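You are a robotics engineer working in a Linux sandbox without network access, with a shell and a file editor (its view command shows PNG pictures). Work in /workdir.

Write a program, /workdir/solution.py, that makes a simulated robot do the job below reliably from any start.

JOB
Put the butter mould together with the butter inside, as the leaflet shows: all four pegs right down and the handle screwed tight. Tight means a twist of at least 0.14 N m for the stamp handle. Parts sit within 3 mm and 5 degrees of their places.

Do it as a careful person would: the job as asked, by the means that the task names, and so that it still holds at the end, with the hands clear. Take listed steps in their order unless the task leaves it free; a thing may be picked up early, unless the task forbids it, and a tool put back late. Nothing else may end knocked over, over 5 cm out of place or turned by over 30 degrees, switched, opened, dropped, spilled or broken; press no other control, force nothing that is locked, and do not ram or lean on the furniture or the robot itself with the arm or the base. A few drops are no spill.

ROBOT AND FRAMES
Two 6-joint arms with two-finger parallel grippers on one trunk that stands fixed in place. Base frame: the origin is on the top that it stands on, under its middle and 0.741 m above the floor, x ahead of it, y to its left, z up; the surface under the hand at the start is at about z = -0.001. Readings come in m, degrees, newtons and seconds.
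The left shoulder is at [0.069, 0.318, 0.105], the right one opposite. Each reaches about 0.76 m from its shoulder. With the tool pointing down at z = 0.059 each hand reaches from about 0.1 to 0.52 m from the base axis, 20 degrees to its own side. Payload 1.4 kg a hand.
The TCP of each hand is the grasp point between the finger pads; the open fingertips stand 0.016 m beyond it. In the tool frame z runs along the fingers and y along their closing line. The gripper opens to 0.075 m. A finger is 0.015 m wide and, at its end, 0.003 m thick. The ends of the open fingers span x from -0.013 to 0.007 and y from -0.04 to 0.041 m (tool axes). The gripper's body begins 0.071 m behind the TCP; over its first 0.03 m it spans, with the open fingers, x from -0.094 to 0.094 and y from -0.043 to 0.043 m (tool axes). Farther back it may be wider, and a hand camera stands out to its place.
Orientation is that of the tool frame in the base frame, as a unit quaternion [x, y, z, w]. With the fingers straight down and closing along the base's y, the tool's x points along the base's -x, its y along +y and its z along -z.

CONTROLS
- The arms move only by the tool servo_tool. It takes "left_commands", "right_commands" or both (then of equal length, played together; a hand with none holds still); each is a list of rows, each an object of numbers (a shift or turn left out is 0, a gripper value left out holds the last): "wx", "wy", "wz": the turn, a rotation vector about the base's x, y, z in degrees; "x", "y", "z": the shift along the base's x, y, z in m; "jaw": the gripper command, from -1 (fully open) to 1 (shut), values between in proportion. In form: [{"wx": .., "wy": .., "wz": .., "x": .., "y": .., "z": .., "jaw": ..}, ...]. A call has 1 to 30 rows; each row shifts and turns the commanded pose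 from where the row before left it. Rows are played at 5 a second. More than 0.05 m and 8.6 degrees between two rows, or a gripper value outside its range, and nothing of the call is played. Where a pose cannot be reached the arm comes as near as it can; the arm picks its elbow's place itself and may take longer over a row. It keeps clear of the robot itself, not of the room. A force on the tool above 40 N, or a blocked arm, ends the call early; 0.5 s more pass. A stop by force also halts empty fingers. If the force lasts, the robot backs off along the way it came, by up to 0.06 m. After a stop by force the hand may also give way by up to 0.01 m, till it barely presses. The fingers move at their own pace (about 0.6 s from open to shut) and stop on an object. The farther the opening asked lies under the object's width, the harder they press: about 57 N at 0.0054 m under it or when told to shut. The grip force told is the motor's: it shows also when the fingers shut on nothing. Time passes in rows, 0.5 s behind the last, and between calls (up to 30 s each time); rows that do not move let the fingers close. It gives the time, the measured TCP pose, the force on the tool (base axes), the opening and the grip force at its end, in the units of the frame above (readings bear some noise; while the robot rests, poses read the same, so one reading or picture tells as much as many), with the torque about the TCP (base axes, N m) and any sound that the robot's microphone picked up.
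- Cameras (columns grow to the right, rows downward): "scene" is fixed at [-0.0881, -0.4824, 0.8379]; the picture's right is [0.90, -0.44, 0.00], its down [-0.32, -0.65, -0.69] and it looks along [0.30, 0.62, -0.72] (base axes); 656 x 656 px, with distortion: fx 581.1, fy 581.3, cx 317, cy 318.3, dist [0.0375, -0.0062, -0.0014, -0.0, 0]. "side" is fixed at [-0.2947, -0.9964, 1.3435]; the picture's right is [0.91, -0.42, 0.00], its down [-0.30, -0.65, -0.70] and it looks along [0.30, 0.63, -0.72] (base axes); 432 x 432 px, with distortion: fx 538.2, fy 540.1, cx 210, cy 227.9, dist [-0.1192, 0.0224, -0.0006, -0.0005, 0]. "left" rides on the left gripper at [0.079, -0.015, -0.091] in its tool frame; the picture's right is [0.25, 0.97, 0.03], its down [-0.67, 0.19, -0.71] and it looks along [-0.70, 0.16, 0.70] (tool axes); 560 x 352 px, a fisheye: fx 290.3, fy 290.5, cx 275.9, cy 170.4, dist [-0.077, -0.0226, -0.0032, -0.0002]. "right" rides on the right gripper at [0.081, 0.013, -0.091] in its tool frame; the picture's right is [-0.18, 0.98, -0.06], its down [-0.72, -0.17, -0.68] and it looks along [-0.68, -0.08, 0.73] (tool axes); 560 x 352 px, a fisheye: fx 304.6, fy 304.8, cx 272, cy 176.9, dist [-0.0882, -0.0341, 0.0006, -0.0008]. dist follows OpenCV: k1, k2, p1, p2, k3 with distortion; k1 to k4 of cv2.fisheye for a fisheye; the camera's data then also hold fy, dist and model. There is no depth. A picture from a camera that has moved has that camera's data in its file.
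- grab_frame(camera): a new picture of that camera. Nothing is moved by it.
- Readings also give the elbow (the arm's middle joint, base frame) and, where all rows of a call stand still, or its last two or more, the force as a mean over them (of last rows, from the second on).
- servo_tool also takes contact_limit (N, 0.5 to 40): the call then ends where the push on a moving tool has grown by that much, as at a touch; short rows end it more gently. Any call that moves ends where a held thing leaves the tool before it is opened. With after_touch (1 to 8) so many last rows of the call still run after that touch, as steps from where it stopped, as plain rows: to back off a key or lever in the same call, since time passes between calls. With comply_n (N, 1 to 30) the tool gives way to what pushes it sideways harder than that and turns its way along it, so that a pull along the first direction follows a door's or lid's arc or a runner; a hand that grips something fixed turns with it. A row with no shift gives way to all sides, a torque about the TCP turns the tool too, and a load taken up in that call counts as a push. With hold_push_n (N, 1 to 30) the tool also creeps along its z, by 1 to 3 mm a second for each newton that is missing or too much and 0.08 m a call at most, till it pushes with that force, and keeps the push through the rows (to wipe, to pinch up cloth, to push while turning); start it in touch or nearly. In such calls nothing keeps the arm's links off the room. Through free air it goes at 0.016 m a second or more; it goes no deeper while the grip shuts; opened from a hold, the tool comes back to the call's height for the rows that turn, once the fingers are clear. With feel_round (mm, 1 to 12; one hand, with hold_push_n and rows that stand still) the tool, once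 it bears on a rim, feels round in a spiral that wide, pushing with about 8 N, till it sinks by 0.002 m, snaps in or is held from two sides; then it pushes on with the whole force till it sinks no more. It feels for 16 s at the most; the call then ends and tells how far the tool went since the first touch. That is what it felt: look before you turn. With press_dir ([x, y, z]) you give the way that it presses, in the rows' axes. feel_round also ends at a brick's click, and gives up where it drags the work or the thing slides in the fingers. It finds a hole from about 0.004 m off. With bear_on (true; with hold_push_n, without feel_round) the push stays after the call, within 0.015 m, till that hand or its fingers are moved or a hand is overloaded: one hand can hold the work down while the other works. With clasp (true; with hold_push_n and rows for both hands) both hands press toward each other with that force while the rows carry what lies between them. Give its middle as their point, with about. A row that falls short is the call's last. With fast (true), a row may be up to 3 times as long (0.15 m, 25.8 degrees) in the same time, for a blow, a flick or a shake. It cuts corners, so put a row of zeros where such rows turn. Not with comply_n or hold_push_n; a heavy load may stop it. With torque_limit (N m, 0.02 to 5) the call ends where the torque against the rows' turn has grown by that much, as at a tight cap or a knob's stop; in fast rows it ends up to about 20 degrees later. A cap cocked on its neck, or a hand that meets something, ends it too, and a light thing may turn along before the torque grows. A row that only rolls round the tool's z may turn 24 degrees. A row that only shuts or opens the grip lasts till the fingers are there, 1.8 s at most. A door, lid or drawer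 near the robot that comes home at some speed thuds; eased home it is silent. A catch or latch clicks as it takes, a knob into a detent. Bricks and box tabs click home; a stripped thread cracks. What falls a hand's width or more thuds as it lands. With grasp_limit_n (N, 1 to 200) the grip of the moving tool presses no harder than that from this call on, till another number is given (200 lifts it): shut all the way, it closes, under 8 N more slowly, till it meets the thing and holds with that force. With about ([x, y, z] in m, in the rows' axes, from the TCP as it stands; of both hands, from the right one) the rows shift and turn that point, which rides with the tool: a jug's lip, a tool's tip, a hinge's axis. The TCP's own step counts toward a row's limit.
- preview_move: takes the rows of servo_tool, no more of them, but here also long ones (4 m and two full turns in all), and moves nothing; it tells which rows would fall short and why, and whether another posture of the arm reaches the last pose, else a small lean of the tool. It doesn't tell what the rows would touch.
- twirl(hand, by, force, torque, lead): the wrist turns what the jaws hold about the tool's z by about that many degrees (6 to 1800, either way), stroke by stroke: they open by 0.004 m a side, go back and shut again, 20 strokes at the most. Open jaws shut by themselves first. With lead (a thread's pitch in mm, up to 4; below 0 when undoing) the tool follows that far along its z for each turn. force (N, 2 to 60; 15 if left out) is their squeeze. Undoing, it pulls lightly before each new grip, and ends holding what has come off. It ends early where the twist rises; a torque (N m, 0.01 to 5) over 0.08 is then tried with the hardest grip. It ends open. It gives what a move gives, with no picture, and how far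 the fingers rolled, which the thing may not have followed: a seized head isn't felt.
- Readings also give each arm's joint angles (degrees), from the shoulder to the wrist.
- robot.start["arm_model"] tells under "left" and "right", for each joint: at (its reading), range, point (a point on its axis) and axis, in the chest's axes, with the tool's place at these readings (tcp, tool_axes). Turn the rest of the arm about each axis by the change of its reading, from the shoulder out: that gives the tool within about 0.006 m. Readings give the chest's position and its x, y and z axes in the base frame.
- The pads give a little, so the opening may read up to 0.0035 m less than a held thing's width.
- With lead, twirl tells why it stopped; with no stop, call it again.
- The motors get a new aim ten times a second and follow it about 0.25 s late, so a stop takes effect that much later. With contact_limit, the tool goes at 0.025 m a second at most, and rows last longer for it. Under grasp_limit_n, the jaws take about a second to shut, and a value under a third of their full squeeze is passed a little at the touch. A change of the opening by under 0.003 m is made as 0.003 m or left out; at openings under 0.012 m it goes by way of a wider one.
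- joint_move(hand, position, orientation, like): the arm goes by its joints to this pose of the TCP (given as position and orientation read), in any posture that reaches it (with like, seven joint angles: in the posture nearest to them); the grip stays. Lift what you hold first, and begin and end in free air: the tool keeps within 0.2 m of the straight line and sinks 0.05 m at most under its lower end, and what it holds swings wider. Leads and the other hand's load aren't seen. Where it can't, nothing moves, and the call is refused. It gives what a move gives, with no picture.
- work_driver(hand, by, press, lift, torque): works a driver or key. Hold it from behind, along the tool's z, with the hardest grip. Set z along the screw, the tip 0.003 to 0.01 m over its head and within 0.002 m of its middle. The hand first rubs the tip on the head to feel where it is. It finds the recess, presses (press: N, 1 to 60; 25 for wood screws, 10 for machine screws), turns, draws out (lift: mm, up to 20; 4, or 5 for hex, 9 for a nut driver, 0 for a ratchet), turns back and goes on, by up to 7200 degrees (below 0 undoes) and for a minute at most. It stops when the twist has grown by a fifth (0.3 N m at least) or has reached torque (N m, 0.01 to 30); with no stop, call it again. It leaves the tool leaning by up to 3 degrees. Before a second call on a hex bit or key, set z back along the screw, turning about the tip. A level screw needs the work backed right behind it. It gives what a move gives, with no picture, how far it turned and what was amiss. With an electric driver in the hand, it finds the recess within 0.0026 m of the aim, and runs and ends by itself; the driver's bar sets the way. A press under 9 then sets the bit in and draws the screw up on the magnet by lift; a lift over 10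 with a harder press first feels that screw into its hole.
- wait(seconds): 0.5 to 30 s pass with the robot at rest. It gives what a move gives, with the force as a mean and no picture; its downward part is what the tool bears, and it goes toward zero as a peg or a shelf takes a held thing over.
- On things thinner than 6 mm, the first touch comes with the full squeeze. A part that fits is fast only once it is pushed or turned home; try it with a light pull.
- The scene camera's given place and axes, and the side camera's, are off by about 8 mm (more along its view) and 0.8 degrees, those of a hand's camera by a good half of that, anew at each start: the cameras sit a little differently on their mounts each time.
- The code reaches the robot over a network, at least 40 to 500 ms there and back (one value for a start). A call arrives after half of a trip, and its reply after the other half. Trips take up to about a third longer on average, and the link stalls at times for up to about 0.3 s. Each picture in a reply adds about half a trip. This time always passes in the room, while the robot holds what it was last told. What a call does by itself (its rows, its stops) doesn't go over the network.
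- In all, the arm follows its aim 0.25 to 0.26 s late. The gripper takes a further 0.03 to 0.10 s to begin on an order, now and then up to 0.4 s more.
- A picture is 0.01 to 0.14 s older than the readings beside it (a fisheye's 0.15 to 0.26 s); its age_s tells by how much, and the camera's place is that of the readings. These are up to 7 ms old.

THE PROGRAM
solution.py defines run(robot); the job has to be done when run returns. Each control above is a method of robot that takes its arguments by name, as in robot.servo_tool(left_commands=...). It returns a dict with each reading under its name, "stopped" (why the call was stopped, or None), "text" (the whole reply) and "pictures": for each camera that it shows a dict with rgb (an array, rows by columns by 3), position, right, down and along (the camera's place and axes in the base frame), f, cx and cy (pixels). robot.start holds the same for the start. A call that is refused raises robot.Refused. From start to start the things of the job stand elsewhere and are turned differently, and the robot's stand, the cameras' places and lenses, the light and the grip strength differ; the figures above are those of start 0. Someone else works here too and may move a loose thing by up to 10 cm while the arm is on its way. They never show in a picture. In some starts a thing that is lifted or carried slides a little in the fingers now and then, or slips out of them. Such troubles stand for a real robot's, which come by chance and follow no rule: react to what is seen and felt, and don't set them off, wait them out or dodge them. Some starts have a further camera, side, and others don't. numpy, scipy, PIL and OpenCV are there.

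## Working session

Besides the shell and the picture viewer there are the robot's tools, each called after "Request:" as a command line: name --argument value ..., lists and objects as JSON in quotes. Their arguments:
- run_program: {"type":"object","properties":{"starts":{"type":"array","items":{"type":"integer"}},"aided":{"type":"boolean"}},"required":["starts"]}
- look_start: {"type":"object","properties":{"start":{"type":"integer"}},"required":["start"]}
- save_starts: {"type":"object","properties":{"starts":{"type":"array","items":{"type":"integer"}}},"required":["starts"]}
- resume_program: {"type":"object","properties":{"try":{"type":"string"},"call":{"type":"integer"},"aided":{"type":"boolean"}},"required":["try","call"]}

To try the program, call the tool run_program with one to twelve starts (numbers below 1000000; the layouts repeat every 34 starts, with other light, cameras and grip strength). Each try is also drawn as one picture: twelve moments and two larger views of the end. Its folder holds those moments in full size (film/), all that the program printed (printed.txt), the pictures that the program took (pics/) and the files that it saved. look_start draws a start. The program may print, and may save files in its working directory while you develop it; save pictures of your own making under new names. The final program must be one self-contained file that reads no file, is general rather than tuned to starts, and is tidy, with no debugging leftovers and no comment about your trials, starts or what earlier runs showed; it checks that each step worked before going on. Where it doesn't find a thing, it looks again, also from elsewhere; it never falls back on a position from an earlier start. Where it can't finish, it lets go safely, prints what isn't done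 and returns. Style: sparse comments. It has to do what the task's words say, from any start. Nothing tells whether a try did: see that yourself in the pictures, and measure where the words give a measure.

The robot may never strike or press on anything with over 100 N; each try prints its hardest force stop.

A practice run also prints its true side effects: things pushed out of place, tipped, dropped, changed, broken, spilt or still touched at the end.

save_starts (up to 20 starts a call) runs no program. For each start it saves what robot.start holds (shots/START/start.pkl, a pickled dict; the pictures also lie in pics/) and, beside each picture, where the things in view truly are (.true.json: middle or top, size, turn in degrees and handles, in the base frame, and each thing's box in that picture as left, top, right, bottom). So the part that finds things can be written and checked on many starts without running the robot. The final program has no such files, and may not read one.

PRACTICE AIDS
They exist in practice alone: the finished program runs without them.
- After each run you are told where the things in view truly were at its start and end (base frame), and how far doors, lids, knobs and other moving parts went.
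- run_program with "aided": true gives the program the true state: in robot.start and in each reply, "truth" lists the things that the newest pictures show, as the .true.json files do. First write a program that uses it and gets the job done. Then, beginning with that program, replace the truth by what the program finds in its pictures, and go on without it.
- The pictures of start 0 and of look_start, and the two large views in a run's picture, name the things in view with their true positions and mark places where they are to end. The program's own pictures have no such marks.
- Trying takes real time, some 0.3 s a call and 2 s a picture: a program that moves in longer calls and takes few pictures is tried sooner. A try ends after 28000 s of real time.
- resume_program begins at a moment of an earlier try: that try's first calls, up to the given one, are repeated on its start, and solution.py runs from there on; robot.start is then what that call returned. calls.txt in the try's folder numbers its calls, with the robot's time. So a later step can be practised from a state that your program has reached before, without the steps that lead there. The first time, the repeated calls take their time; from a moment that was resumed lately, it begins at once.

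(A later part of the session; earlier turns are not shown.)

View /workdir/pics/m.png

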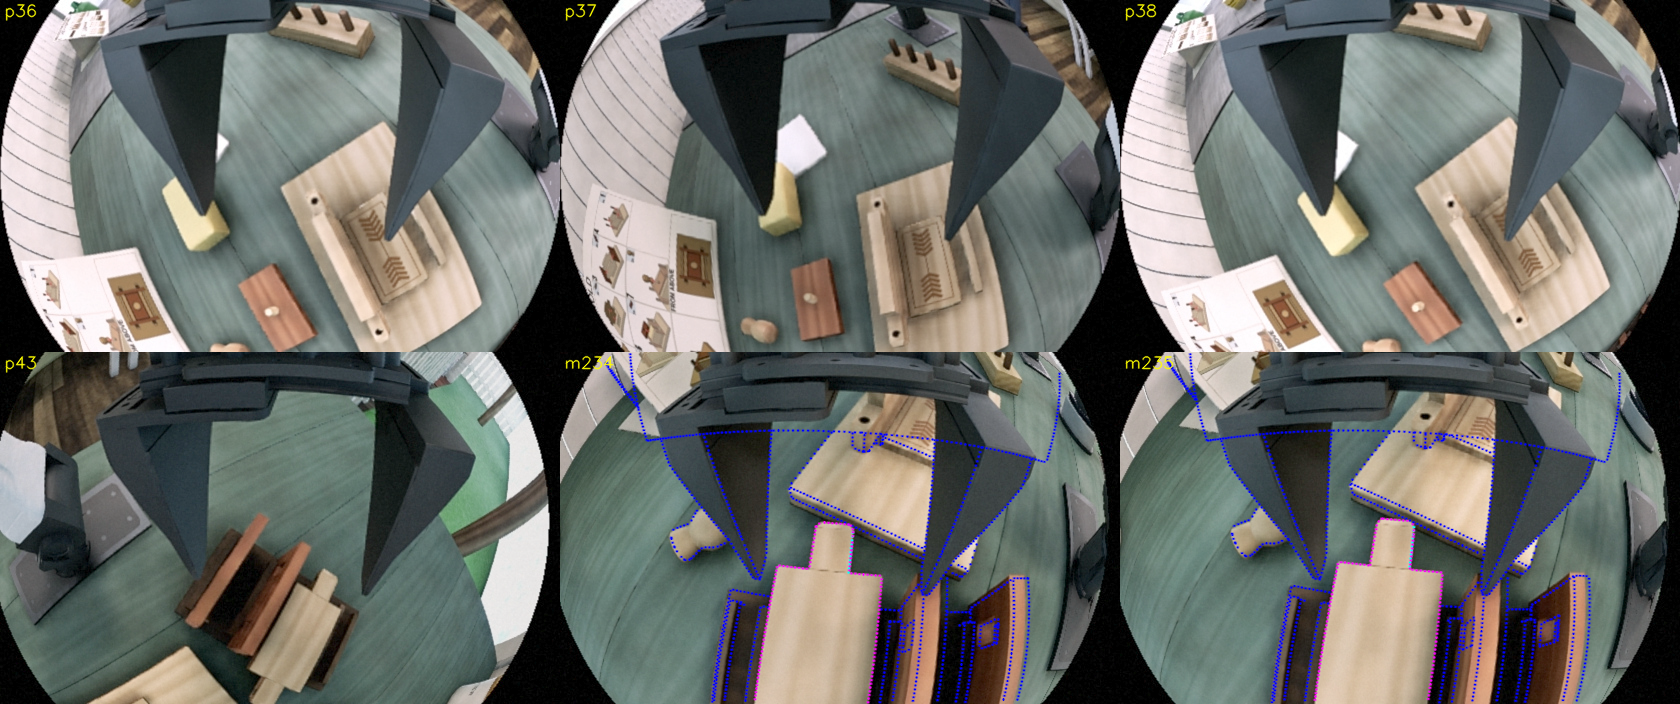

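```bash
cd /workdir && ls && wc -l src/*.py && cat src/a_geom.py src/b_shapes.py
```

```text
a.txt
b.txt
build.py
cal.pkl
col.pkl
d0.txt
d1.txt
dev.py
dry.py
dryall.sh
dv.sh
e1.py
e19.py
e2.py
e20.py
e21.py
e22.py
e3.py
ed.py
edit1.py
edit2.py
edit3.py
edit4.py
edit5.py
edit6.py
edit7.py
edit8.py
edit9.py
hist.py
kin0.py
lay.py
mont.py
mv.py
par.pkl
pics
pk.py
runs
shots
show.py
sm.sh
solution.py
src
src_015
src_016
src_018
src_019
src_022
start0
t1.py
t10.py
t11.py
t12.py
t13.py
t14.py
t14b.py
t15.py
t15b.py
t16.py
t17.py
t18.py
t19.py
t2.py
t20.py
t21.py
t22.py
t23.py
t24.py
t25.py
t26.py
t27.py
t28.py
t29.py
t3.py
t30.py
t31.py
t32.py
t33.py
t34.py
t35.py
t36.py
t37.py
t38.py
t39.py
t4.py
t40.py
t41.py
t42.py
t43.py
t44.py
t45.py
t46.py
t47.py
t48.py
t49.py
t5.py
t50.py
t6.py
t7.py
t8.py
t9.py
tr.py
tr2.py
why.py
x10.py
x11.py
   207 src/a_geom.py
    58 src/b_shapes.py
    99 src/c_fit.py
    68 src/d_kin.py
   320 src/e_arm.py
   213 src/g_scene.py
   104 src/h_search.py
   276 src/i_survey.py
   254 src/k_plan.py
    47 src/kin.py
   514 src/m_job.py
   160 src/z_dev.py
  2320 total
"""Assembles the butter mould. Lengths are in mm and angles in degrees unless named otherwise."""
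import contextlib
import itertools

import cv2
import numpy as np
from scipy.optimize import least_squares, linear_sum_assignment
from scipy.spatial import ConvexHull
from scipy.spatial.transform import Rotation

X, Y, Z = np.eye(3)
RAD = np.pi / 180
HANDS = ("left", "right")


# ---------------------------------------------------------------- geometry

def rot(v):
    return cv2.Rodrigues(np.asarray(v, float) * RAD)[0]


def rotvec(R):
    return Rotation.from_matrix(R).as_rotvec() / RAD


def pose(p=(0, 0, 0), R=None):
    T = np.eye(4)
    T[:3, 3] = p
    if R is not None:
        T[:3, :3] = R
    return T


def turn(v):
    return pose(R=rot(v))


def flat(x, y, z, yaw):
    return pose((x, y, z), rot(Z * yaw))


def inv(T):
    return pose(-T[:3, 3] @ T[:3, :3], T[:3, :3].T)


def apply(T, points):
    return np.asarray(points, float) @ T[:3, :3].T + T[:3, 3]


def twist(d):
    return pose(d[:3], rot(d[3:]))


def offset(A, B):
    """Shift and turn that lead from pose A to pose B, in the axes of A."""
    D = inv(A) @ B
    return np.r_[D[:3, 3], rotvec(D[:3, :3])]


def norm(v):
    return np.linalg.norm(v, axis=-1)


def unit(v):
    return v / np.maximum(norm(v), 1e-12)[..., None]


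def heading(v):
    return np.arctan2(v[1], v[0]) / RAD


def angle(a, b):
    return np.arccos(np.clip(unit(a) @ unit(b), -1, 1)) / RAD


class Solid:
    """Convex hull of some points, with its face planes and its edges."""

    def __init__(self, points, paint=None):
        self.points = points = np.asarray(points, float)
        self.paint = paint
        hull = ConvexHull(points)
        self.planes = np.unique(hull.equations.round(6), axis=0)
        ends, sides = [], []
        for i, around in enumerate(hull.neighbors):
            for k, j in enumerate(around):
                if i < j and hull.equations[i, :3] @ hull.equations[j, :3] < 1 - 1e-7:
                    ends.append(np.delete(hull.simplices[i], k))
                    sides.append(hull.equations[[i, j], :3])
        self.ends, self.sides = np.array(ends), np.array(sides)
        self.centre = (points.min(0) + points.max(0)) / 2
        self.radius = norm(points - self.centre).max()

    def distance(self, points):
        return (points @ self.planes[:, :3].T + self.planes[:, 3]).max(-1)

    def hides(self, eye, points, grow):
        rays = points - eye
        hidden = norm(np.cross(unit(rays), self.centre - eye)) < self.radius + max(grow, 0)
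        if hidden.any():
            slope = rays[hidden] @ self.planes[:, :3].T + 1e-12
            t = (grow - self.planes[:, :3] @ eye - self.planes[:, 3]) / slope
            enter = np.where(slope < 0, t, 0).max(1).clip(0)
            hidden[hidden] = enter < np.where(slope > 0, t, 1).min(1).clip(None, 1)
        return hidden


def box(x, y, z, paint=None):
    x, y = [(-a, a) if np.isscalar(a) else a for a in (x, y)]
    return Solid(list(itertools.product(x, y, z)), paint)


def ring(radius, z, x=0, count=24):
    a = np.arange(count) * 2 * np.pi / count
    return np.c_[x + radius * np.cos(a), radius * np.sin(a), np.full(count, z)]


def lathe(profile, paint=None):
    return Solid(np.vstack([ring(r, z) for r, z in profile]), paint)


class Shape:
    """A rigid thing: convex solids, and marks (closed outlines drawn on upward faces)."""

    def __init__(self, solids, marks=()):
        self.solids = solids
        self.ends = np.vstack([s.points[s.ends] for s in solids]
                              + [np.stack([m, np.roll(m, 1, 0)], 1) for m in marks])
        self.sides = np.vstack([s.sides for s in solids] + [np.tile(Z, (len(m), 2, 1)) for m in marks])
        bend = (self.sides[:, 0] * self.sides[:, 1]).sum(1)
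        self.mark = bend > 1 - 1e-9
        self.sharp = (bend < 0.5) | self.mark
        self.points = np.vstack([s.points for s in solids])
        self.centre = (self.points.min(0) + self.points.max(0)) / 2
        self.radius = norm(self.points - self.centre).max()
        rim = np.vstack([self.points, self.ends.mean(1)])
        self.outposts = rim[np.unique((rim / 12).round(), axis=0, return_index=True)[1]]

    def distance(self, points):
        return np.min([s.distance(points) for s in self.solids], 0)

    def gap(self, points):
        """Like distance, but closer to the truth round corners."""
        boxes = [norm(points - points.clip(s.points.min(0), s.points.max(0))) for s in self.solids]
        planes = [s.distance(points) for s in self.solids]
        return np.where(np.greater(planes, 0), np.maximum(boxes, planes), planes).min(0)

    def hides(self, eye, points, grow):
        return np.any([s.hides(eye, points, grow) for s in self.solids], 0)

    def edges(self, eye, step):
        """Points on the edges seen from eye, step radians apart: place, normal, whether on an outline."""
        a, b = self.ends[:, 0], self.ends[:, 1]
        front = np.einsum("eki,ei->ek", self.sides, eye - a) > 0
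        outline = front[:, 0] != front[:, 1]
        span = norm(unit(a - eye) - unit(b - eye)) * (outline | front[:, 0] & self.sharp)
        total = np.cumsum(span)
        at = np.arange(step / 2, total[-1], step)
        e = np.searchsorted(total, at)
        points = b[e] + (a - b)[e] * ((total[e] - at) / span[e])[:, None]
        u, v = self.sides[e, 0], self.sides[e, 1]
        normals = unit(np.cross(points - eye, (b - a)[e]))
        normals *= np.where((normals * (u + v)).sum(1) < 0, -1, 1)[:, None]
        past = unit(u - v) * 0.3
        seam = np.minimum(self.distance(points + past), self.distance(points - past)) < -0.01
        keep = ~seam & ~self.hides(eye, points, -0.05)
        return points[keep], normals[keep], outline[e][keep], e[keep]


class Picture:
    def __init__(self, data):
        self.rgb = np.asarray(data["rgb"], np.uint8)
        axes = Rotation.from_matrix(np.c_[data["right"], data["down"], data["along"]]).as_matrix()
        self.pose = pose(np.asarray(data["position"]) * 1000, axes)
        self.f = data["f"]
        self.scale = np.array([data["f"], data.get("fy", data["f"])])
        self.middle = np.array([data["cx"], data["cy"]])
        self.dist = np.asarray(data.get("dist", np.zeros(5)), float)
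        self.fisheye = data.get("model") == "fisheye"
        self.smooth = cv2.GaussianBlur(self.rgb.astype(np.float32), (0, 0), 0.6)

    def project(self, points):
        """Pixels of points in the camera's axes, and which of them lie in the picture."""
        x, y, z = np.moveaxis(points, -1, 0)
        r = np.hypot(x, y) + 1e-9
        theta = np.arctan2(r, z)
        k = self.dist
        if self.fisheye:
            s = theta * np.polyval([*k[::-1], 1], np.minimum(theta, 1.15) ** 2) / r
            u, v = x * s, y * s
        else:
            x, y = x / np.maximum(z, 1e-6), y / np.maximum(z, 1e-6)
            r2 = np.minimum(x * x + y * y, 4)
            s = 1 + r2 * (k[0] + r2 * (k[1] + r2 * k[4]))
            u = x * s + 2 * k[2] * x * y + k[3] * (r2 + 2 * x * x)
            v = y * s + 2 * k[3] * x * y + k[2] * (r2 + 2 * y * y)
        uv = np.stack([u, v], -1) * self.scale + self.middle
        size = np.array(self.rgb.shape[1::-1])
        inside = (theta < 1.08) & (uv > 1).all(-1) & (uv < size - 2).all(-1)
        if self.fisheye:
            inside &= norm(uv - self.middle) < 0.49 * size[0]
        return uv, inside

    def sample(self, image, points):
        uv, inside = self.project(points)
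        values = cv2.remap(image, uv.astype(np.float32), None, cv2.INTER_LINEAR, borderMode=cv2.BORDER_REPLICATE)
        return values, inside


# ---------------------------------------------------------------- the things' shapes

def finger(side):
    def section(z, back, inner, outer):
        return [(x, side * y, z) for x in (5.7, back) for y in (inner, outer)]

    kink = section(-11.1, -29.7, 0.92, 7.62)
    return Shape([Solid(section(15.15, 5.5, -0.6, 2.7) + section(12.95, -7.5, -0.47, 3.11) + kink),
                  Solid(kink + section(-48.5, -64.4, 3.1, 23.2) + section(-64, -78.7, 4.0, 23.2))])


def tenon(side):
    return Solid([(side * x, y, z) for x, cut in ((55, 0), (84.3, 0), (89, 2.3))
                  for y in (cut - 6.9, 6.9 - cut) for z in (20.2 + cut, 43.9 - cut)], "pale")


def pat(x, y, z, r):
    corner = unit(np.array([v for v in itertools.product((0, 1.0), repeat=3) if max(v)])) * r + (x - r, y - r, z - r)
    return Solid(np.vstack([corner * s + Z * z for s in itertools.product(SIGNS, repeat=3)]), "pale")


def page(x, up, wide, high):
    """Corners of a rectangle on the leaflet."""
    return apply(pose((0, -96, 3), rot(X * 62.1)), [(x + a * wide, up + b * high, 0) for a in SIGNS for b in SIGNS])


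SIGNS = (-1, 1)
FINGERS = {side: finger(side) for side in SIGNS}
PAD = np.array([-3.0, 0, 6])
PALM = Shape([box((-94, 8), 66, (-110, -61))])
STAND = Shape([lathe([(52, 0), (52, 38), (34, 80)]), Solid(np.vstack([ring(28, 70), ring(36, 600, -190)]))]
              + [Solid(pat(48, 122, 48, 47).points + (60, s * 300, -19)) for s in SIGNS])
PLATES = ("long side", "end piece")
SLOTS = (("end piece", -78, 6), ("end piece", -26, 6), ("long side", 26, 7), ("long side", 78, 7))
SHAPES = {
    "board": Shape([box(129.6, 74.6, (4.8, 20), "pale"), box(54.7, 28.4, (20, 30), "pale")]
                   + [box(50, (s * 45, s * 53.8), (20, 31.5), "pale") for s in SIGNS]),
    "rack": Shape([box(60, 99.5, (1, 9.8), "dark")]
                  + [box(49.7, (y + s * (t + 0.2), y + s * (t + 8)), (9.8, 21.5), "dark")
                     for _, y, t in SLOTS for s in SIGNS]),
    "peg holder": Shape([box(90, 25, (1, 35.7), "pale")]),
    "long side": Shape([box(55, 6.9, (0.2, 63.8), "pale"), tenon(1), tenon(-1)],
                       [ring(3.5, 43.9, s * 75.6) for s in SIGNS]),
    "end piece": Shape([box(62, 6, z, "red") for z in ((0.2, 19.3), (45, 64))]
                       + [box(x, 6, (19.3, 45), "red") for x in (28.7, (44.3, 62), (-62, -44.3))]),
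    "peg": Shape([lathe([(6.9, 30), (6.9, 64.9), (4.9, 68)], "dark"), lathe([(1.9, 0), (3.3, 5), (3.3, 30)], "dark")]),
    "butter": Shape([pat(51.9, 26, 22, 5.5)]),
    "stamp": Shape([box(53.5, 27.8, (0.5, 14.7), "red"), lathe([(5.9, 14.7), (5.9, 27.3), (4.5, 31.8)], "pale")]),
    "handle": Shape([lathe([(13.9, 0), (13.8, 3), (10.9, 17.6)], "pale"),
                     lathe([(10.9, 17.6), (16.3, 27.7), (17.1, 37.3), (15.1, 46), (9, 50.4)], "pale")]),
    "tile": Shape([box(70, 42, (1, 8), "white")]),
    "leaflet": Shape([Solid(np.vstack([page(0, 151.5, 210, 151.5) + Y * y for y in (0, 3)]), "paper")]),
    "jar": Shape([lathe([(55.5, 0), (55.5, 121)], "paper"), lathe([(57, 121), (57, 137)], "brown")]),
}
PRINTS = [page(*picture) for picture in ((-152, 220, 32, 16), (-52, 222, 28, 22), (48, 218, 32, 20), (-150, 122, 34, 22),
                                         (-52, 132, 28, 22), (45, 112, 32, 14), (-100, 50, 38, 26), (101, 48, 58, 34))]
```

```bash
cd /workdir && cat src/m_job.py
```

```text
# ---------------------------------------------------------------- the job

PARTS = 2 * PLATES + 4 * ("peg",) + ("butter", "stamp", "handle")
PITCH, THREAD = 1.75, 2160  # the stud takes six turns
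STRIDE = 6  # degrees between the poses of a stroke
TIGHT = 0.25  # N m beyond the running torque


class Job(Planner):
    def __init__(self, robot):
        super().__init__(robot)
        self.seats, self.tight, self.nudged = [], False, False

    def pick(self, arm, part, grasp):
        """Grips a part. Tells whether it did, which it does not where the part has moved."""
        width = HANDLING[part.kind].width(grasp)

        def tool(up=0.0):
            return lifted(part.world() @ grasp, up)

        def stays(wide, limit):
            before = part.centre()
            match = self.look(arm, part.root(), wide)
            log("part %.2f/%d" % (match.support(part), match.nodes[part].count), error(part))  #DEV
            if match.support(part) < 0.3:
                part.rest(None, part.world())
                raise Lost(part)
            return norm(part.centre() - before) < limit

        self.make_way(arm)
        above = ((apply(part.world(), part.shape.points) - tool()[:3, 3]) @ upward(tool())).max() + 28
        self.travel(arm, arm.reach(tool(above + 20)))
        if not stays(True, 15):
            return False
        arm.line(tool(above))
        if not stays(False, 6):
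            return False
        goal = tool()
        opening = max([min(width + extra, 75) for extra in (26, 18, 12, 8)],
                      key=lambda w: min(self.clearance(arm, arm.solve(goal)[None], w, [part])[0], (w - width) / 2))
        arm.open(opening)
        if arm.line(goal):
            arm.settle(goal, (1.2, 0.7, 1.2, 1, 1.5, 1), PAD, goal[:3, :3], 5)
        miss = offset(arm.world(), goal)
        if norm(miss) > 9 or part.kind == "butter" and abs(miss[3::2]).max() > 2.5 + self.daring / 2:
            self.withdraw(arm)
            raise Lost(part.root())
        if part.kind == "butter":
            arm.grip_softly(HANDLING["butter"].size[0])
        else:
            arm.grip()
        log("gripped %.1f" % arm.width, arm.reply[arm.hand + "_grasp_force"], offset(arm.world(), goal))  #DEV
        if not min(width, 52) - 5 < arm.width < width + 4.5:
            arm.open(max(opening, arm.width + 8))
            self.withdraw(arm)
            raise Lost(part.root())
        spread = IN_HAND * (0.6 if part.kind == "peg" else 1)
        part.rest(arm, twist(offset(arm.world(), goal) * (1, 0, 1, 0, 1, 0)) @ inv(grasp), spread)
        arm.held, arm.grasp, arm.load = part, grasp, HANDLING[part.kind].weight
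        return True

    @staticmethod
    def withdraw(arm):
        arm.line(lifted(arm.world(), 42), 5)
        arm.open()

    def fetch(self, seat):
        """Takes up a seat's part, by a grasp that brings it there or to a stopover."""
        part, place, seated = seat.part, seat, seat.entered()
        cost, grasp, arm = self.direct(part, part.world(), seat)
        if cost > 16 and part.root().kind == "peg holder" and from_feet(part.centre()) < 125 and not self.nudged:
            return self.nudge(part.root(), part)
        if cost > 10 or seated:
            choices = {a: self.grasps(a, part, part.world()) for a in self.tuned}
            other = (np.inf,) if seated else self.stopover(part, choices, seat)
            if other[0] < 1.5 * cost - (6 if seat.fall else 14):
                cost, grasp, arm, place = other
            elif seated or not np.isfinite(cost):
                options = [(c, g, a) for a in choices for g, c in zip(*choices[a]) if seated or edgewise(g)]
                cost, grasp, arm = min(options, key=lambda option: option[0], default=(np.inf, None, None))
        if not np.isfinite(cost):
            self.daring += 4
            raise Trouble(f"no hand can take the {seat.kind}")
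        log("PLAN", part.kind, arm.hand, "tilt %.0f cost %.1f" % (np.arctan2(-grasp[2, 0], -grasp[2, 2]) / RAD, cost), "direct" if place is seat else place.T[:3, 3])  #DEV
        if self.pick(arm, part, grasp):
            seat.via, seat.blocked = place, []
            if not seated:
                arm.line(pose(Z * (HANDLING[part.kind].draw + 15)) @ arm.world(), 4, False)

    def nudge(self, tray, part):
        """Slides a tray by a little, since a part in it stands too close to the robot for the hands."""
        def room(shift):
            corners = apply(tray.T, tray.shape.outposts) + shift
            free = np.minimum(self.distance(corners, self.family(tray), table=False), STAND.distance(corners))
            return from_feet(part.centre() + shift) + 5 * min(free.min() - 4, 0)

        shift = max(ring(36, 0), key=room)
        place = Seat(tray.kind, None, pose(shift) @ tray.T, part=tray)
        options = [(c, g, a) for a in self.tuned for g, c in zip(*self.grasps(a, tray, tray.T))]
        _, grasp, arm = min(options, key=lambda option: option[0], default=(0, None, None))
        log("NUDGE", shift, _, arm and arm.hand)  #DEV
        self.nudged = not arm or self.pick(arm, tray, grasp)
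        if arm and arm.held:
            arm.line(pose(shift + 2 * Z) @ arm.world(), 4, False)
            self.release(arm, place, 62)

    def hand_over(self, giver, seat):
        """A plate that was picked up by its edges is held out, and the other hand takes it by its faces."""
        posture, grasp = self.meeting(giver, seat)
        log("MEET", posture, inv(giver.held.T)[:3, 3], grasp[:3, 3])  #DEV
        self.make_way(giver)
        self.travel(giver, posture)
        giver.step(np.zeros(6))
        self.look(giver, None)
        if self.pick(self.other(giver), giver.held, grasp):
            giver.let_go()
            giver.open()
            giver.line(giver.world() @ pose(-Z * 45))
            self.park(giver)

    def feel_board(self, arm, seat):
        """Sets the held part down on the board for a moment, since the pictures tell its height too roughly."""
        for _ in range(2):
            arm.step(arm.dip(seat.part.T[:3, 3], max(seat.miss()[2] + 3.5, 1)))
        arm.step(np.zeros(6))
        self.look(arm, seat.root)
        lowest = apply(seat.part.world(), seat.part.shape.points)[:, 2].min() - seat.T[2, 3]
        seat.bias[2] = np.clip(lowest, -1.5, 3.5) + 1
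        log("felt", lowest.round(1), seat.miss(), error(seat.part, seat))  #DEV

    def approach(self, arm, seat):
        """Brings the held part up to its seat. Tells whether it did, which it does not where the seat has moved."""
        def before(aside):
            return seat.tool(seat.way * (seat.rim + 7) + aside * seat.outward)

        hover = before(12)
        top = max([apply(t.world(), t.shape.points)[:, 2].max() for t in self.family(seat.root)], default=0)
        self.make_way(arm)
        self.travel(arm, arm.reach(pose(Z * max(top + 20 - apply(hover, arm.cargo())[:, 2].min(), 20)) @ hover))
        self.look(arm, seat.root, True)
        if norm(offset(hover, before(12))[:3]) > 5:
            return False
        arm.line(pose(3 * (1 - seat.way[2]) * Z) @ before(3))
        return True

    def enter(self, arm, seat):
        """Brings the held part a little way into its seat. Tells whether it is in."""
        part, way = seat.part, seat.way
        if way[2]:
            self.look(arm, seat.root)
        else:
            self.feel_board(arm, seat)
        dips, drift = part.kind not in PLATES, np.zeros(3)
        for _ in range(7):
            trial = seat.likeliest()
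            for last in (False, True):
                tip, start = part.T[:3, 3], seat.tool(way * (seat.rim + 3) + trial)
                if dips:
                    start = arm.place(arm.solve(seat.tool(way * (seat.rim - 0.5) + trial - drift)) + arm.dip(tip, -3.5))
                arm.settle(start, np.multiply(seat.aim, 1 if last else 2), tip, seat.frame()[:3, :3], 8 if last else 3)
                if not last:
                    self.look(arm, seat.root)
                log("settled", seat.miss(), trial if last else error(part, seat))  #DEV
            for _ in range(2):
                if dips:
                    arm.step(arm.dip(tip, seat.out() - seat.rim + (10 if seat.fall else 6)))
                else:
                    arm.push(seat.tool(way * (seat.rim - 6) + trial), 12, 1 if way[2] else 4)
                if seat.entered() or seat.out() > seat.rim - 1:
                    break
            strayed = seat.aside() - trial
            drift = (drift + 0.5 * strayed * (abs(strayed) > 0.5)).clip(-1.5, 1.5)
            self.look(arm, seat.root)
            log("pecked", seat.miss(), strayed, arm.reply[arm.hand + "_force"], error(part, seat))  #DEV
            snagged = seat.snagged()
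            if seat.entered() and not snagged:
                return True
            seat.blocked = [] if snagged else seat.blocked + [trial + strayed, seat.aside()]
            arm.line(seat.tool(way * (seat.rim + 5 + 8 * snagged)), 3, False)
            if snagged:
                return False
        raise Trouble(f"the {part.kind} does not go into its place")

    def put(self, arm, seat):
        """Takes the held part to its seat and lets go."""
        part, way = seat.part, seat.way
        opening = max(HANDLING[part.kind].size[0], arm.width) + 9
        if not (seat.base and seat.entered()):
            if not self.approach(arm, seat) or seat.base and not self.enter(arm, seat):
                return
        if seat.fall:
            heights = np.arange(22, seat.fall + 6, 2)
            room = self.clearance(arm, arm.solve(np.array([seat.tool(Z * h) for h in heights])), opening)
            part.rest(arm, part.T, IN_HAND * (0.08, 0.08, 0.08, 0.08, 1, 0.08))  # the walls hide too much of it
            ahead = 1.2 * np.sign(seat.sight()[0])  # it lands a little nearer than it looks
            if not self.hover(arm, seat, X * ahead + Z * heights[np.minimum(room, 3).argmax()]):
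                part.rest(arm, part.T, 2 * IN_HAND)
                arm.line(seat.tool(Z * (seat.rim + 13)), 3, False)
                return
        elif way[2]:
            for pull in (0, 2, 4, 6):
                if pull:
                    arm.line(seat.tool(seat.outward * pull + Z * (seat.out() + 2)), 3, False)
                arm.push(seat.tool(seat.outward * pull - seat.beyond * way), 9, 1 + (pull > 0))
                log("pushed", seat.miss())  #DEV
                if seat.out() < 2.5 or not seat.outward.any():
                    break
        else:
            seat.bias[1] += seat.aside()[1] - seat.aside()[1].clip(-0.6, 0.6)  # or it would drag a side along
            arm.push(seat.tool(-0.2 * Z - seat.beyond * way, 0.8 * np.cross(Z, way)), 8, 4)
            log("pushed", seat.miss())  #DEV
        self.release(arm, seat, opening)

    def hover(self, arm, seat, shift):
        """Centres the held part over its seat. Tells whether it hangs free."""
        arm.line(seat.tool(shift), 3, False)
        for _ in range(4):
            self.look(arm, seat.root, not seat.fall)
            log("hover", seat.miss(), error(seat.part, seat))  #DEV
            if seat.snagged():
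                return False
            before = arm.q
            arm.settle(seat.tool(shift), seat.aim, apply(seat.part.T, 15 * Z), seat.frame()[:3, :3], 5)
            if abs(arm.q - before).max() < 0.5:
                break
        log("hovered", seat.miss())  #DEV
        return True

    def release(self, arm, seat, opening):
        part, way = seat.part, seat.way
        arm.step(np.zeros(6))
        out = seat.out() * (not seat.fall)
        felt = pose((seat.aside() + seat.bias) * (1, 1, 0) + way * out * (out > 1.5)) @ seat.T
        arm.let_go()
        part.rest(seat.base, pose(way * out * (out > 5)) @ seat.T, seat.spread)
        part.T = felt
        arm.open(opening)
        self.withdraw(arm)
        if seat.base:
            self.inspect(seat, arm)

    def inspect(self, seat, arm=None):
        """Notes whether the part is seen to sit right. If not, it gets a second and a third look from elsewhere."""
        part, spread = seat.part, np.maximum(seat.spread, (1.5, 1.5, 1.5, 1.5, 1.5, 0))
        supports = []
        for again in (not arm, True, True):
            if again:
                arm = self.face(part.centre(), 200) or arm or self.tuned[0]
            match = self.look(arm, self.board, True, {part: spread})
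            if part.kind in PLATES or seat.out() > 3:
                self.refit(match, part, seat.drifts() if part.kind in PLATES else [seat.T], spread, 0.72, 0.12)
            supports.append(match.support(part))
            seen = np.mean(supports) > (0.62 if seat.fall else 0.56)
            seat.filled = seen and (abs(seat.miss()) < seat.allowed).all()
            log("RESULT", part.kind, seat.filled, "%.2f/%d" % (match.support(part), match.nodes[part].count), seat.miss(), error(part, seat))  #DEV
            if seat.filled:
                return
        if not seen:
            part.rest(None, part.world())
            self.seek(part)

    def deliver(self, arm, seat):
        """Takes the held part to where it is bound, or to a place on the table if its grasp does not allow that."""
        def turned(place):
            return place and self.carry(arm, part, inv(part.T)[None], np.zeros(1), place)[2]

        part = arm.held
        for T in (part.T, inv(arm.grasp)):
            if turned(seat.via) is None:
                part.rest(arm, T, part.spread if T is part.T else IN_HAND / 100)
                seat.via = self.stopover(part, {arm: (inv(T)[None], np.zeros(1))}, seat)[3]
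        if not seat.via:
            raise Trouble(f"the {part.kind} cannot be put anywhere")
        part.rest(arm, part.T @ inv(turned(seat.via)), part.spread)
        self.put(arm, seat.via)

    def fill(self, seat):
        """Takes the next step toward filling a seat. Tells whether it is filled."""
        arm = next((a for a in self.arms if a.held), None)
        checkpoint(self, "held" if arm else seat.kind)  #DEV
        if not arm:
            if not seat.filled:
                self.fetch(seat)
        elif seat.entered():
            self.put(arm, seat)
        elif arm.blind > 1:
            self.set_aside(arm)
            self.unhand(arm)
            raise Lost(seat.part)
        elif edgewise(arm.grasp):
            self.hand_over(arm, seat)
        else:
            self.deliver(arm, seat)
        return seat.filled

    def insist(self, step, seat):
        """Repeats a step until it has worked, finding again what gets lost on the way."""
        lost, troubles = None, []
        for _ in range(20):
            try:
                if lost and lost is seat.part and norm(seat.miss()[:2]) < 6 and seat.out() < seat.rim + 10:
                    lost.rest(seat.base, seat.T, seat.spread)
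                    self.inspect(seat)
                elif lost:
                    self.seek(lost)
                lost = None
                if step(seat):
                    return
            except Lost as trouble:
                lost = None if isinstance(trouble.thing.parent, Arm) else trouble.thing
                log("LOST", trouble.thing.kind)  #DEV
            except Trouble as trouble:
                log("TROUBLE", trouble)  #DEV
                troubles.append(trouble)
                if len(troubles) == 4:
                    raise
        raise Trouble(f"the {seat.kind} does not stay in its place")

    def arc(self, handle, stroke, lead=0.0):
        """Tool poses round the handle's ball, over the middle of the mould."""
        height = handle.world()[2, 3] + 33
        return np.array([pose(apply(self.board.T, Z * (height - lead * k * STRIDE / 360))) @ grasp
                         for k, grasp in enumerate(stroke)])

    def come_to(self, handle):
        """Puts open fingers round the handle. Gives the arm and the grasps through which it can turn."""
        options = []
        for arm, tilt in itertools.product(self.tuned, (0, -4, -8, -14)):
            ahead = self.board.centre() - FOOT[arm.hand]
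            grasps = [turn(Z * (heading(ahead) + a)) @ turn(Y * tilt) @ pose(6 * Z, DOWN) for a in range(102, -103, -STRIDE)]
            able = self.strains(arm, handle, self.arc(handle, grasps), [0 * Z, -10 * Z], 48) < 2
            for good, run in itertools.groupby(zip(grasps, able), lambda item: item[1]):
                stroke = [grasp for grasp, _ in run]
                if good and len(stroke) > 5:
                    options.append((len(stroke) - norm(ahead) / 30 + tilt / 3, arm, stroke))
        if not options:
            raise Trouble("no hand can turn the handle")
        _, arm, stroke = max(options, key=lambda option: option[0])
        middle = [stroke[len(stroke) // 2]]
        log("STROKE", arm.hand, len(stroke), round(angle(-Z, stroke[0][:3, 2])))  #DEV
        self.make_way(arm)
        self.travel(arm, arm.reach(pose(Z * 45) @ self.arc(handle, middle)[0]))
        self.look(arm, self.board, True)
        arm.open(48)
        arm.line(self.arc(handle, middle)[0])
        return arm, stroke

    def take_handle(self, arm, handle, grasp, force):
        if self.look(arm, self.board, True).support(handle) < 0.4:
            raise Trouble("the handle is off its stud")
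        arm.settle(self.arc(handle, [grasp])[0], (1, 1, 1.5, 1.5, 1.5, 5), tries=4)
        arm.grip(force)
        if abs(arm.width - 32.5) > 4:
            arm.open(48)
            raise Trouble("the handle is not between the fingers")

    def screw(self, seat):
        """Turns the handle down in strokes, the last ones slowly, until it is tight."""
        handle, rolled, running = seat.part, 0, [0.07]
        handle.spread = (0.5, 0.5, 5, 1, 1, 0)
        arm, stroke = self.come_to(handle)
        span = STRIDE * (len(stroke) - 1)
        for _ in range(2 * THREAD // span):
            now = abs(arm.solve(self.arc(handle, stroke))[:, 5] - arm.q[5]).argmin()
            arm.follow(arm.reach(self.arc(handle, stroke[now::-1])), 35)
            force, pace = (40, 9) if rolled + span > THREAD - 100 or seat.out() < -7.5 else (18, 35)
            self.take_handle(arm, handle, stroke[0], force)
            turning = arm.follow(arm.reach(self.arc(handle, stroke, PITCH)), pace, False, torque_limit=0.12)
            rolled += span
            log("stroke", pace, turning, arm.torque, seat.out().round(1), seat.base.T[:3, 3], error(handle))  #DEV
            if turning and arm.torque < np.median(running) + 0.12:
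                running.append(arm.torque)
            elif self.tighten(arm, np.median(running) + TIGHT) and seat.out() < -5:
                arm.step(np.zeros(6))
                arm.open(48)
                self.withdraw(arm)
                return True
            arm.open(48)
        raise Trouble("the handle does not get tight")

    @staticmethod
    def tighten(arm, torque):
        """Leads the last joint ever farther while the others keep the hand over the stud. Tells whether it held."""
        start, urge = arm.world(), np.zeros(6)
        for _ in range(16):
            if arm.torque > torque:
                return True
            rolled = offset(start, arm.world())[5]
            arm.follow([arm.solve(start @ turn(Z * (rolled + 1)))], 6, False, urge)
            urge[5] -= 0.5 * (offset(start, arm.world())[5] < rolled + 0.8 and urge[5] > -3)
            log("tighten", arm.torque, offset(start, arm.world()), urge[5])  #DEV
        return False

    def straighten(self, seat):
        """Tightening may leave the stamp askew. It is then lifted by the handle and set down in the middle."""
        stamp, handle = seat.part, self.seats[-1].part
        self.inspect(seat)
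        if seat.filled and norm(seat.miss()[:2]) < 1.5 and abs(seat.miss()[5]) < 2.8:
            return True
        arm, stroke = self.come_to(handle)
        self.take_handle(arm, handle, stroke[len(stroke) // 2], 40)
        T = inv(arm.world()) @ stamp.world()
        stamp.rest(arm, pose(-Y * T[1, 3]) @ T, 1.5 * IN_HAND)
        arm.held, arm.load = stamp, HANDLING["stamp"].weight
        with contextlib.suppress(Lost):
            self.hover(arm, seat, 3 * Z)
            arm.step(arm.dip(stamp.T[:3, 3], seat.out()))
        self.release(arm, seat, 48)
        return False

    def review(self, count):
        """How far each part is off its place, by some views of the mould."""
        misses = []
        for _ in range(count):
            arm = self.face(self.board.centre() + Z * 45, 215) or self.tuned[0]
            match = self.look(arm, self.board, True, {s.part: (0.5, 0.5, 2, 1, 1, 0) for s in self.seats[4:8]})
            for seat in self.seats[:4] * (len(self.seats) <= 4):
                self.refit(match, seat.part, seat.drifts(), seat.spread, 0.72, 0.15)
            misses.append([seat.miss() for seat in self.seats])
            log("CREEP", np.array(misses[-1])[:4, 0], *[error(s.part, s)[5:].split("]")[0].split()[:2] for s in self.seats[:4]])  #DEV
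        return np.median(misses, 0)

    def close_up(self, _):
        """The frame creeps in its play. Where it stands out, the end piece is pushed home again."""
        count, limit = (3, 1.9) if self.tight else (1, 2.4)
        misses = self.review(count)
        for beyond in (1.5, 1.5, 3, 3):
            proud, k = max((max(misses[[0, 1, k], :3] @ self.seats[k].way), k) for k in range(2, min(len(misses), 4)))
            if proud < limit:
                break
            end = self.seats[k]
            end.filled, end.beyond, end.bias = False, beyond, 0.6 * Z
            with contextlib.suppress(Trouble):
                self.insist(self.fill, end)
            misses = self.review(count)
        for seat, miss in zip(self.seats[:8], misses):
            seat.filled = norm(miss[:3]) < 3 and norm(miss[3:5]) < 5
        return True

    def assemble(self, *seats):
        """Fills some seats of one kind."""
        for k, seat in enumerate(seats):
            if resumed(self, seat):  #DEV
                continue  #DEV
            if len(self.seats) in (3, 4, 8) and not seat.part:
                self.insist(self.close_up, self.seats[2])
            if seat.kind == "end piece":
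                seat.rim += max(side.miss()[:3] @ seat.way for side in self.seats[:2])
            seat.part, self.daring = seat.part or self.allot(seats[k:]), 0
            self.seats.append(seat)
            self.insist(self.fill, seat)
        return seats

    def work(self):
        """The leaflet's steps in their order."""
        self.survey()
        board = self.board
        sides = self.assemble(*[Seat("long side", board, pose((0, s * 36.7, 20))) for s in SIGNS])
        ends = self.assemble(*[Seat("end piece", board, flat(s * 61, 0, 20, 90), s * X) for s in SIGNS])
        self.assemble(*[Seat("peg", side.part, pose((s * 75.6, 0, 14))) for s in SIGNS for side in sides])
        self.assemble(Seat("butter", board, pose(Z * 30)))
        stamp, = self.assemble(Seat("stamp", board, pose(Z * 74)))
        handle, = self.assemble(Seat("handle", stamp.part, pose(Z * 26.5)))
        checkpoint(self, "screw")  #DEV
        self.insist(self.screw, handle)
        self.tight = True
        self.insist(self.straighten, stamp)
        self.insist(self.close_up, ends[0])

    def stand_back(self):
        """Sets down what is still held and takes the hands clear."""
        for arm in sorted(self.arms, key=lambda a: not a.held):
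            with contextlib.suppress(Trouble, self.robot.Refused):
                if arm.held and not any(seat.part is arm.held and seat.entered() for seat in self.seats):
                    self.set_aside(arm)
            with contextlib.suppress(Trouble, self.robot.Refused):
                self.unhand(arm)
                self.park(arm)

    def unhand(self, arm):
        arm.let_go()
        if arm.width < 70:
            arm.open(arm.width + 9)
            self.withdraw(arm)

    def set_aside(self, arm):
        """Lowers the held part, as it hangs, on to a free spot of the table."""
        for spot in self.free_spots(arm.held):
            tool = flat(*spot, heading(spot - FOOT[arm.hand]) - arm.q[0]) @ pose(R=arm.world()[:3, :3])
            tool[2, 3] = 1 - apply(tool, arm.cargo())[:, 2].min()
            if np.isfinite(self.strains(arm, arm.held, tool[None], [0 * Z, 20 * Z], arm.width + 9)[0]):
                self.travel(arm, arm.reach(pose(Z * 40) @ tool))
                arm.line(tool)
                return

    def undone(self):
        missing = list(PARTS)
        for seat in self.seats:
            if seat.filled:
                missing.remove(seat.kind)
        return [f"{kind} not in its place" for kind in missing] + ["handle not tight"] * (not self.tight)


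def run(robot):
    job = Job(robot)
    try:
        job.work()
    except (Trouble, robot.Refused) as trouble:
        print(f"Giving up: {trouble}.")
        log(traceback.format_exc())  #DEV
    job.stand_back()
    print(f"Not done: {', '.join(job.undone())}." if job.undone() else "The mould is together and the handle is tight.")
```

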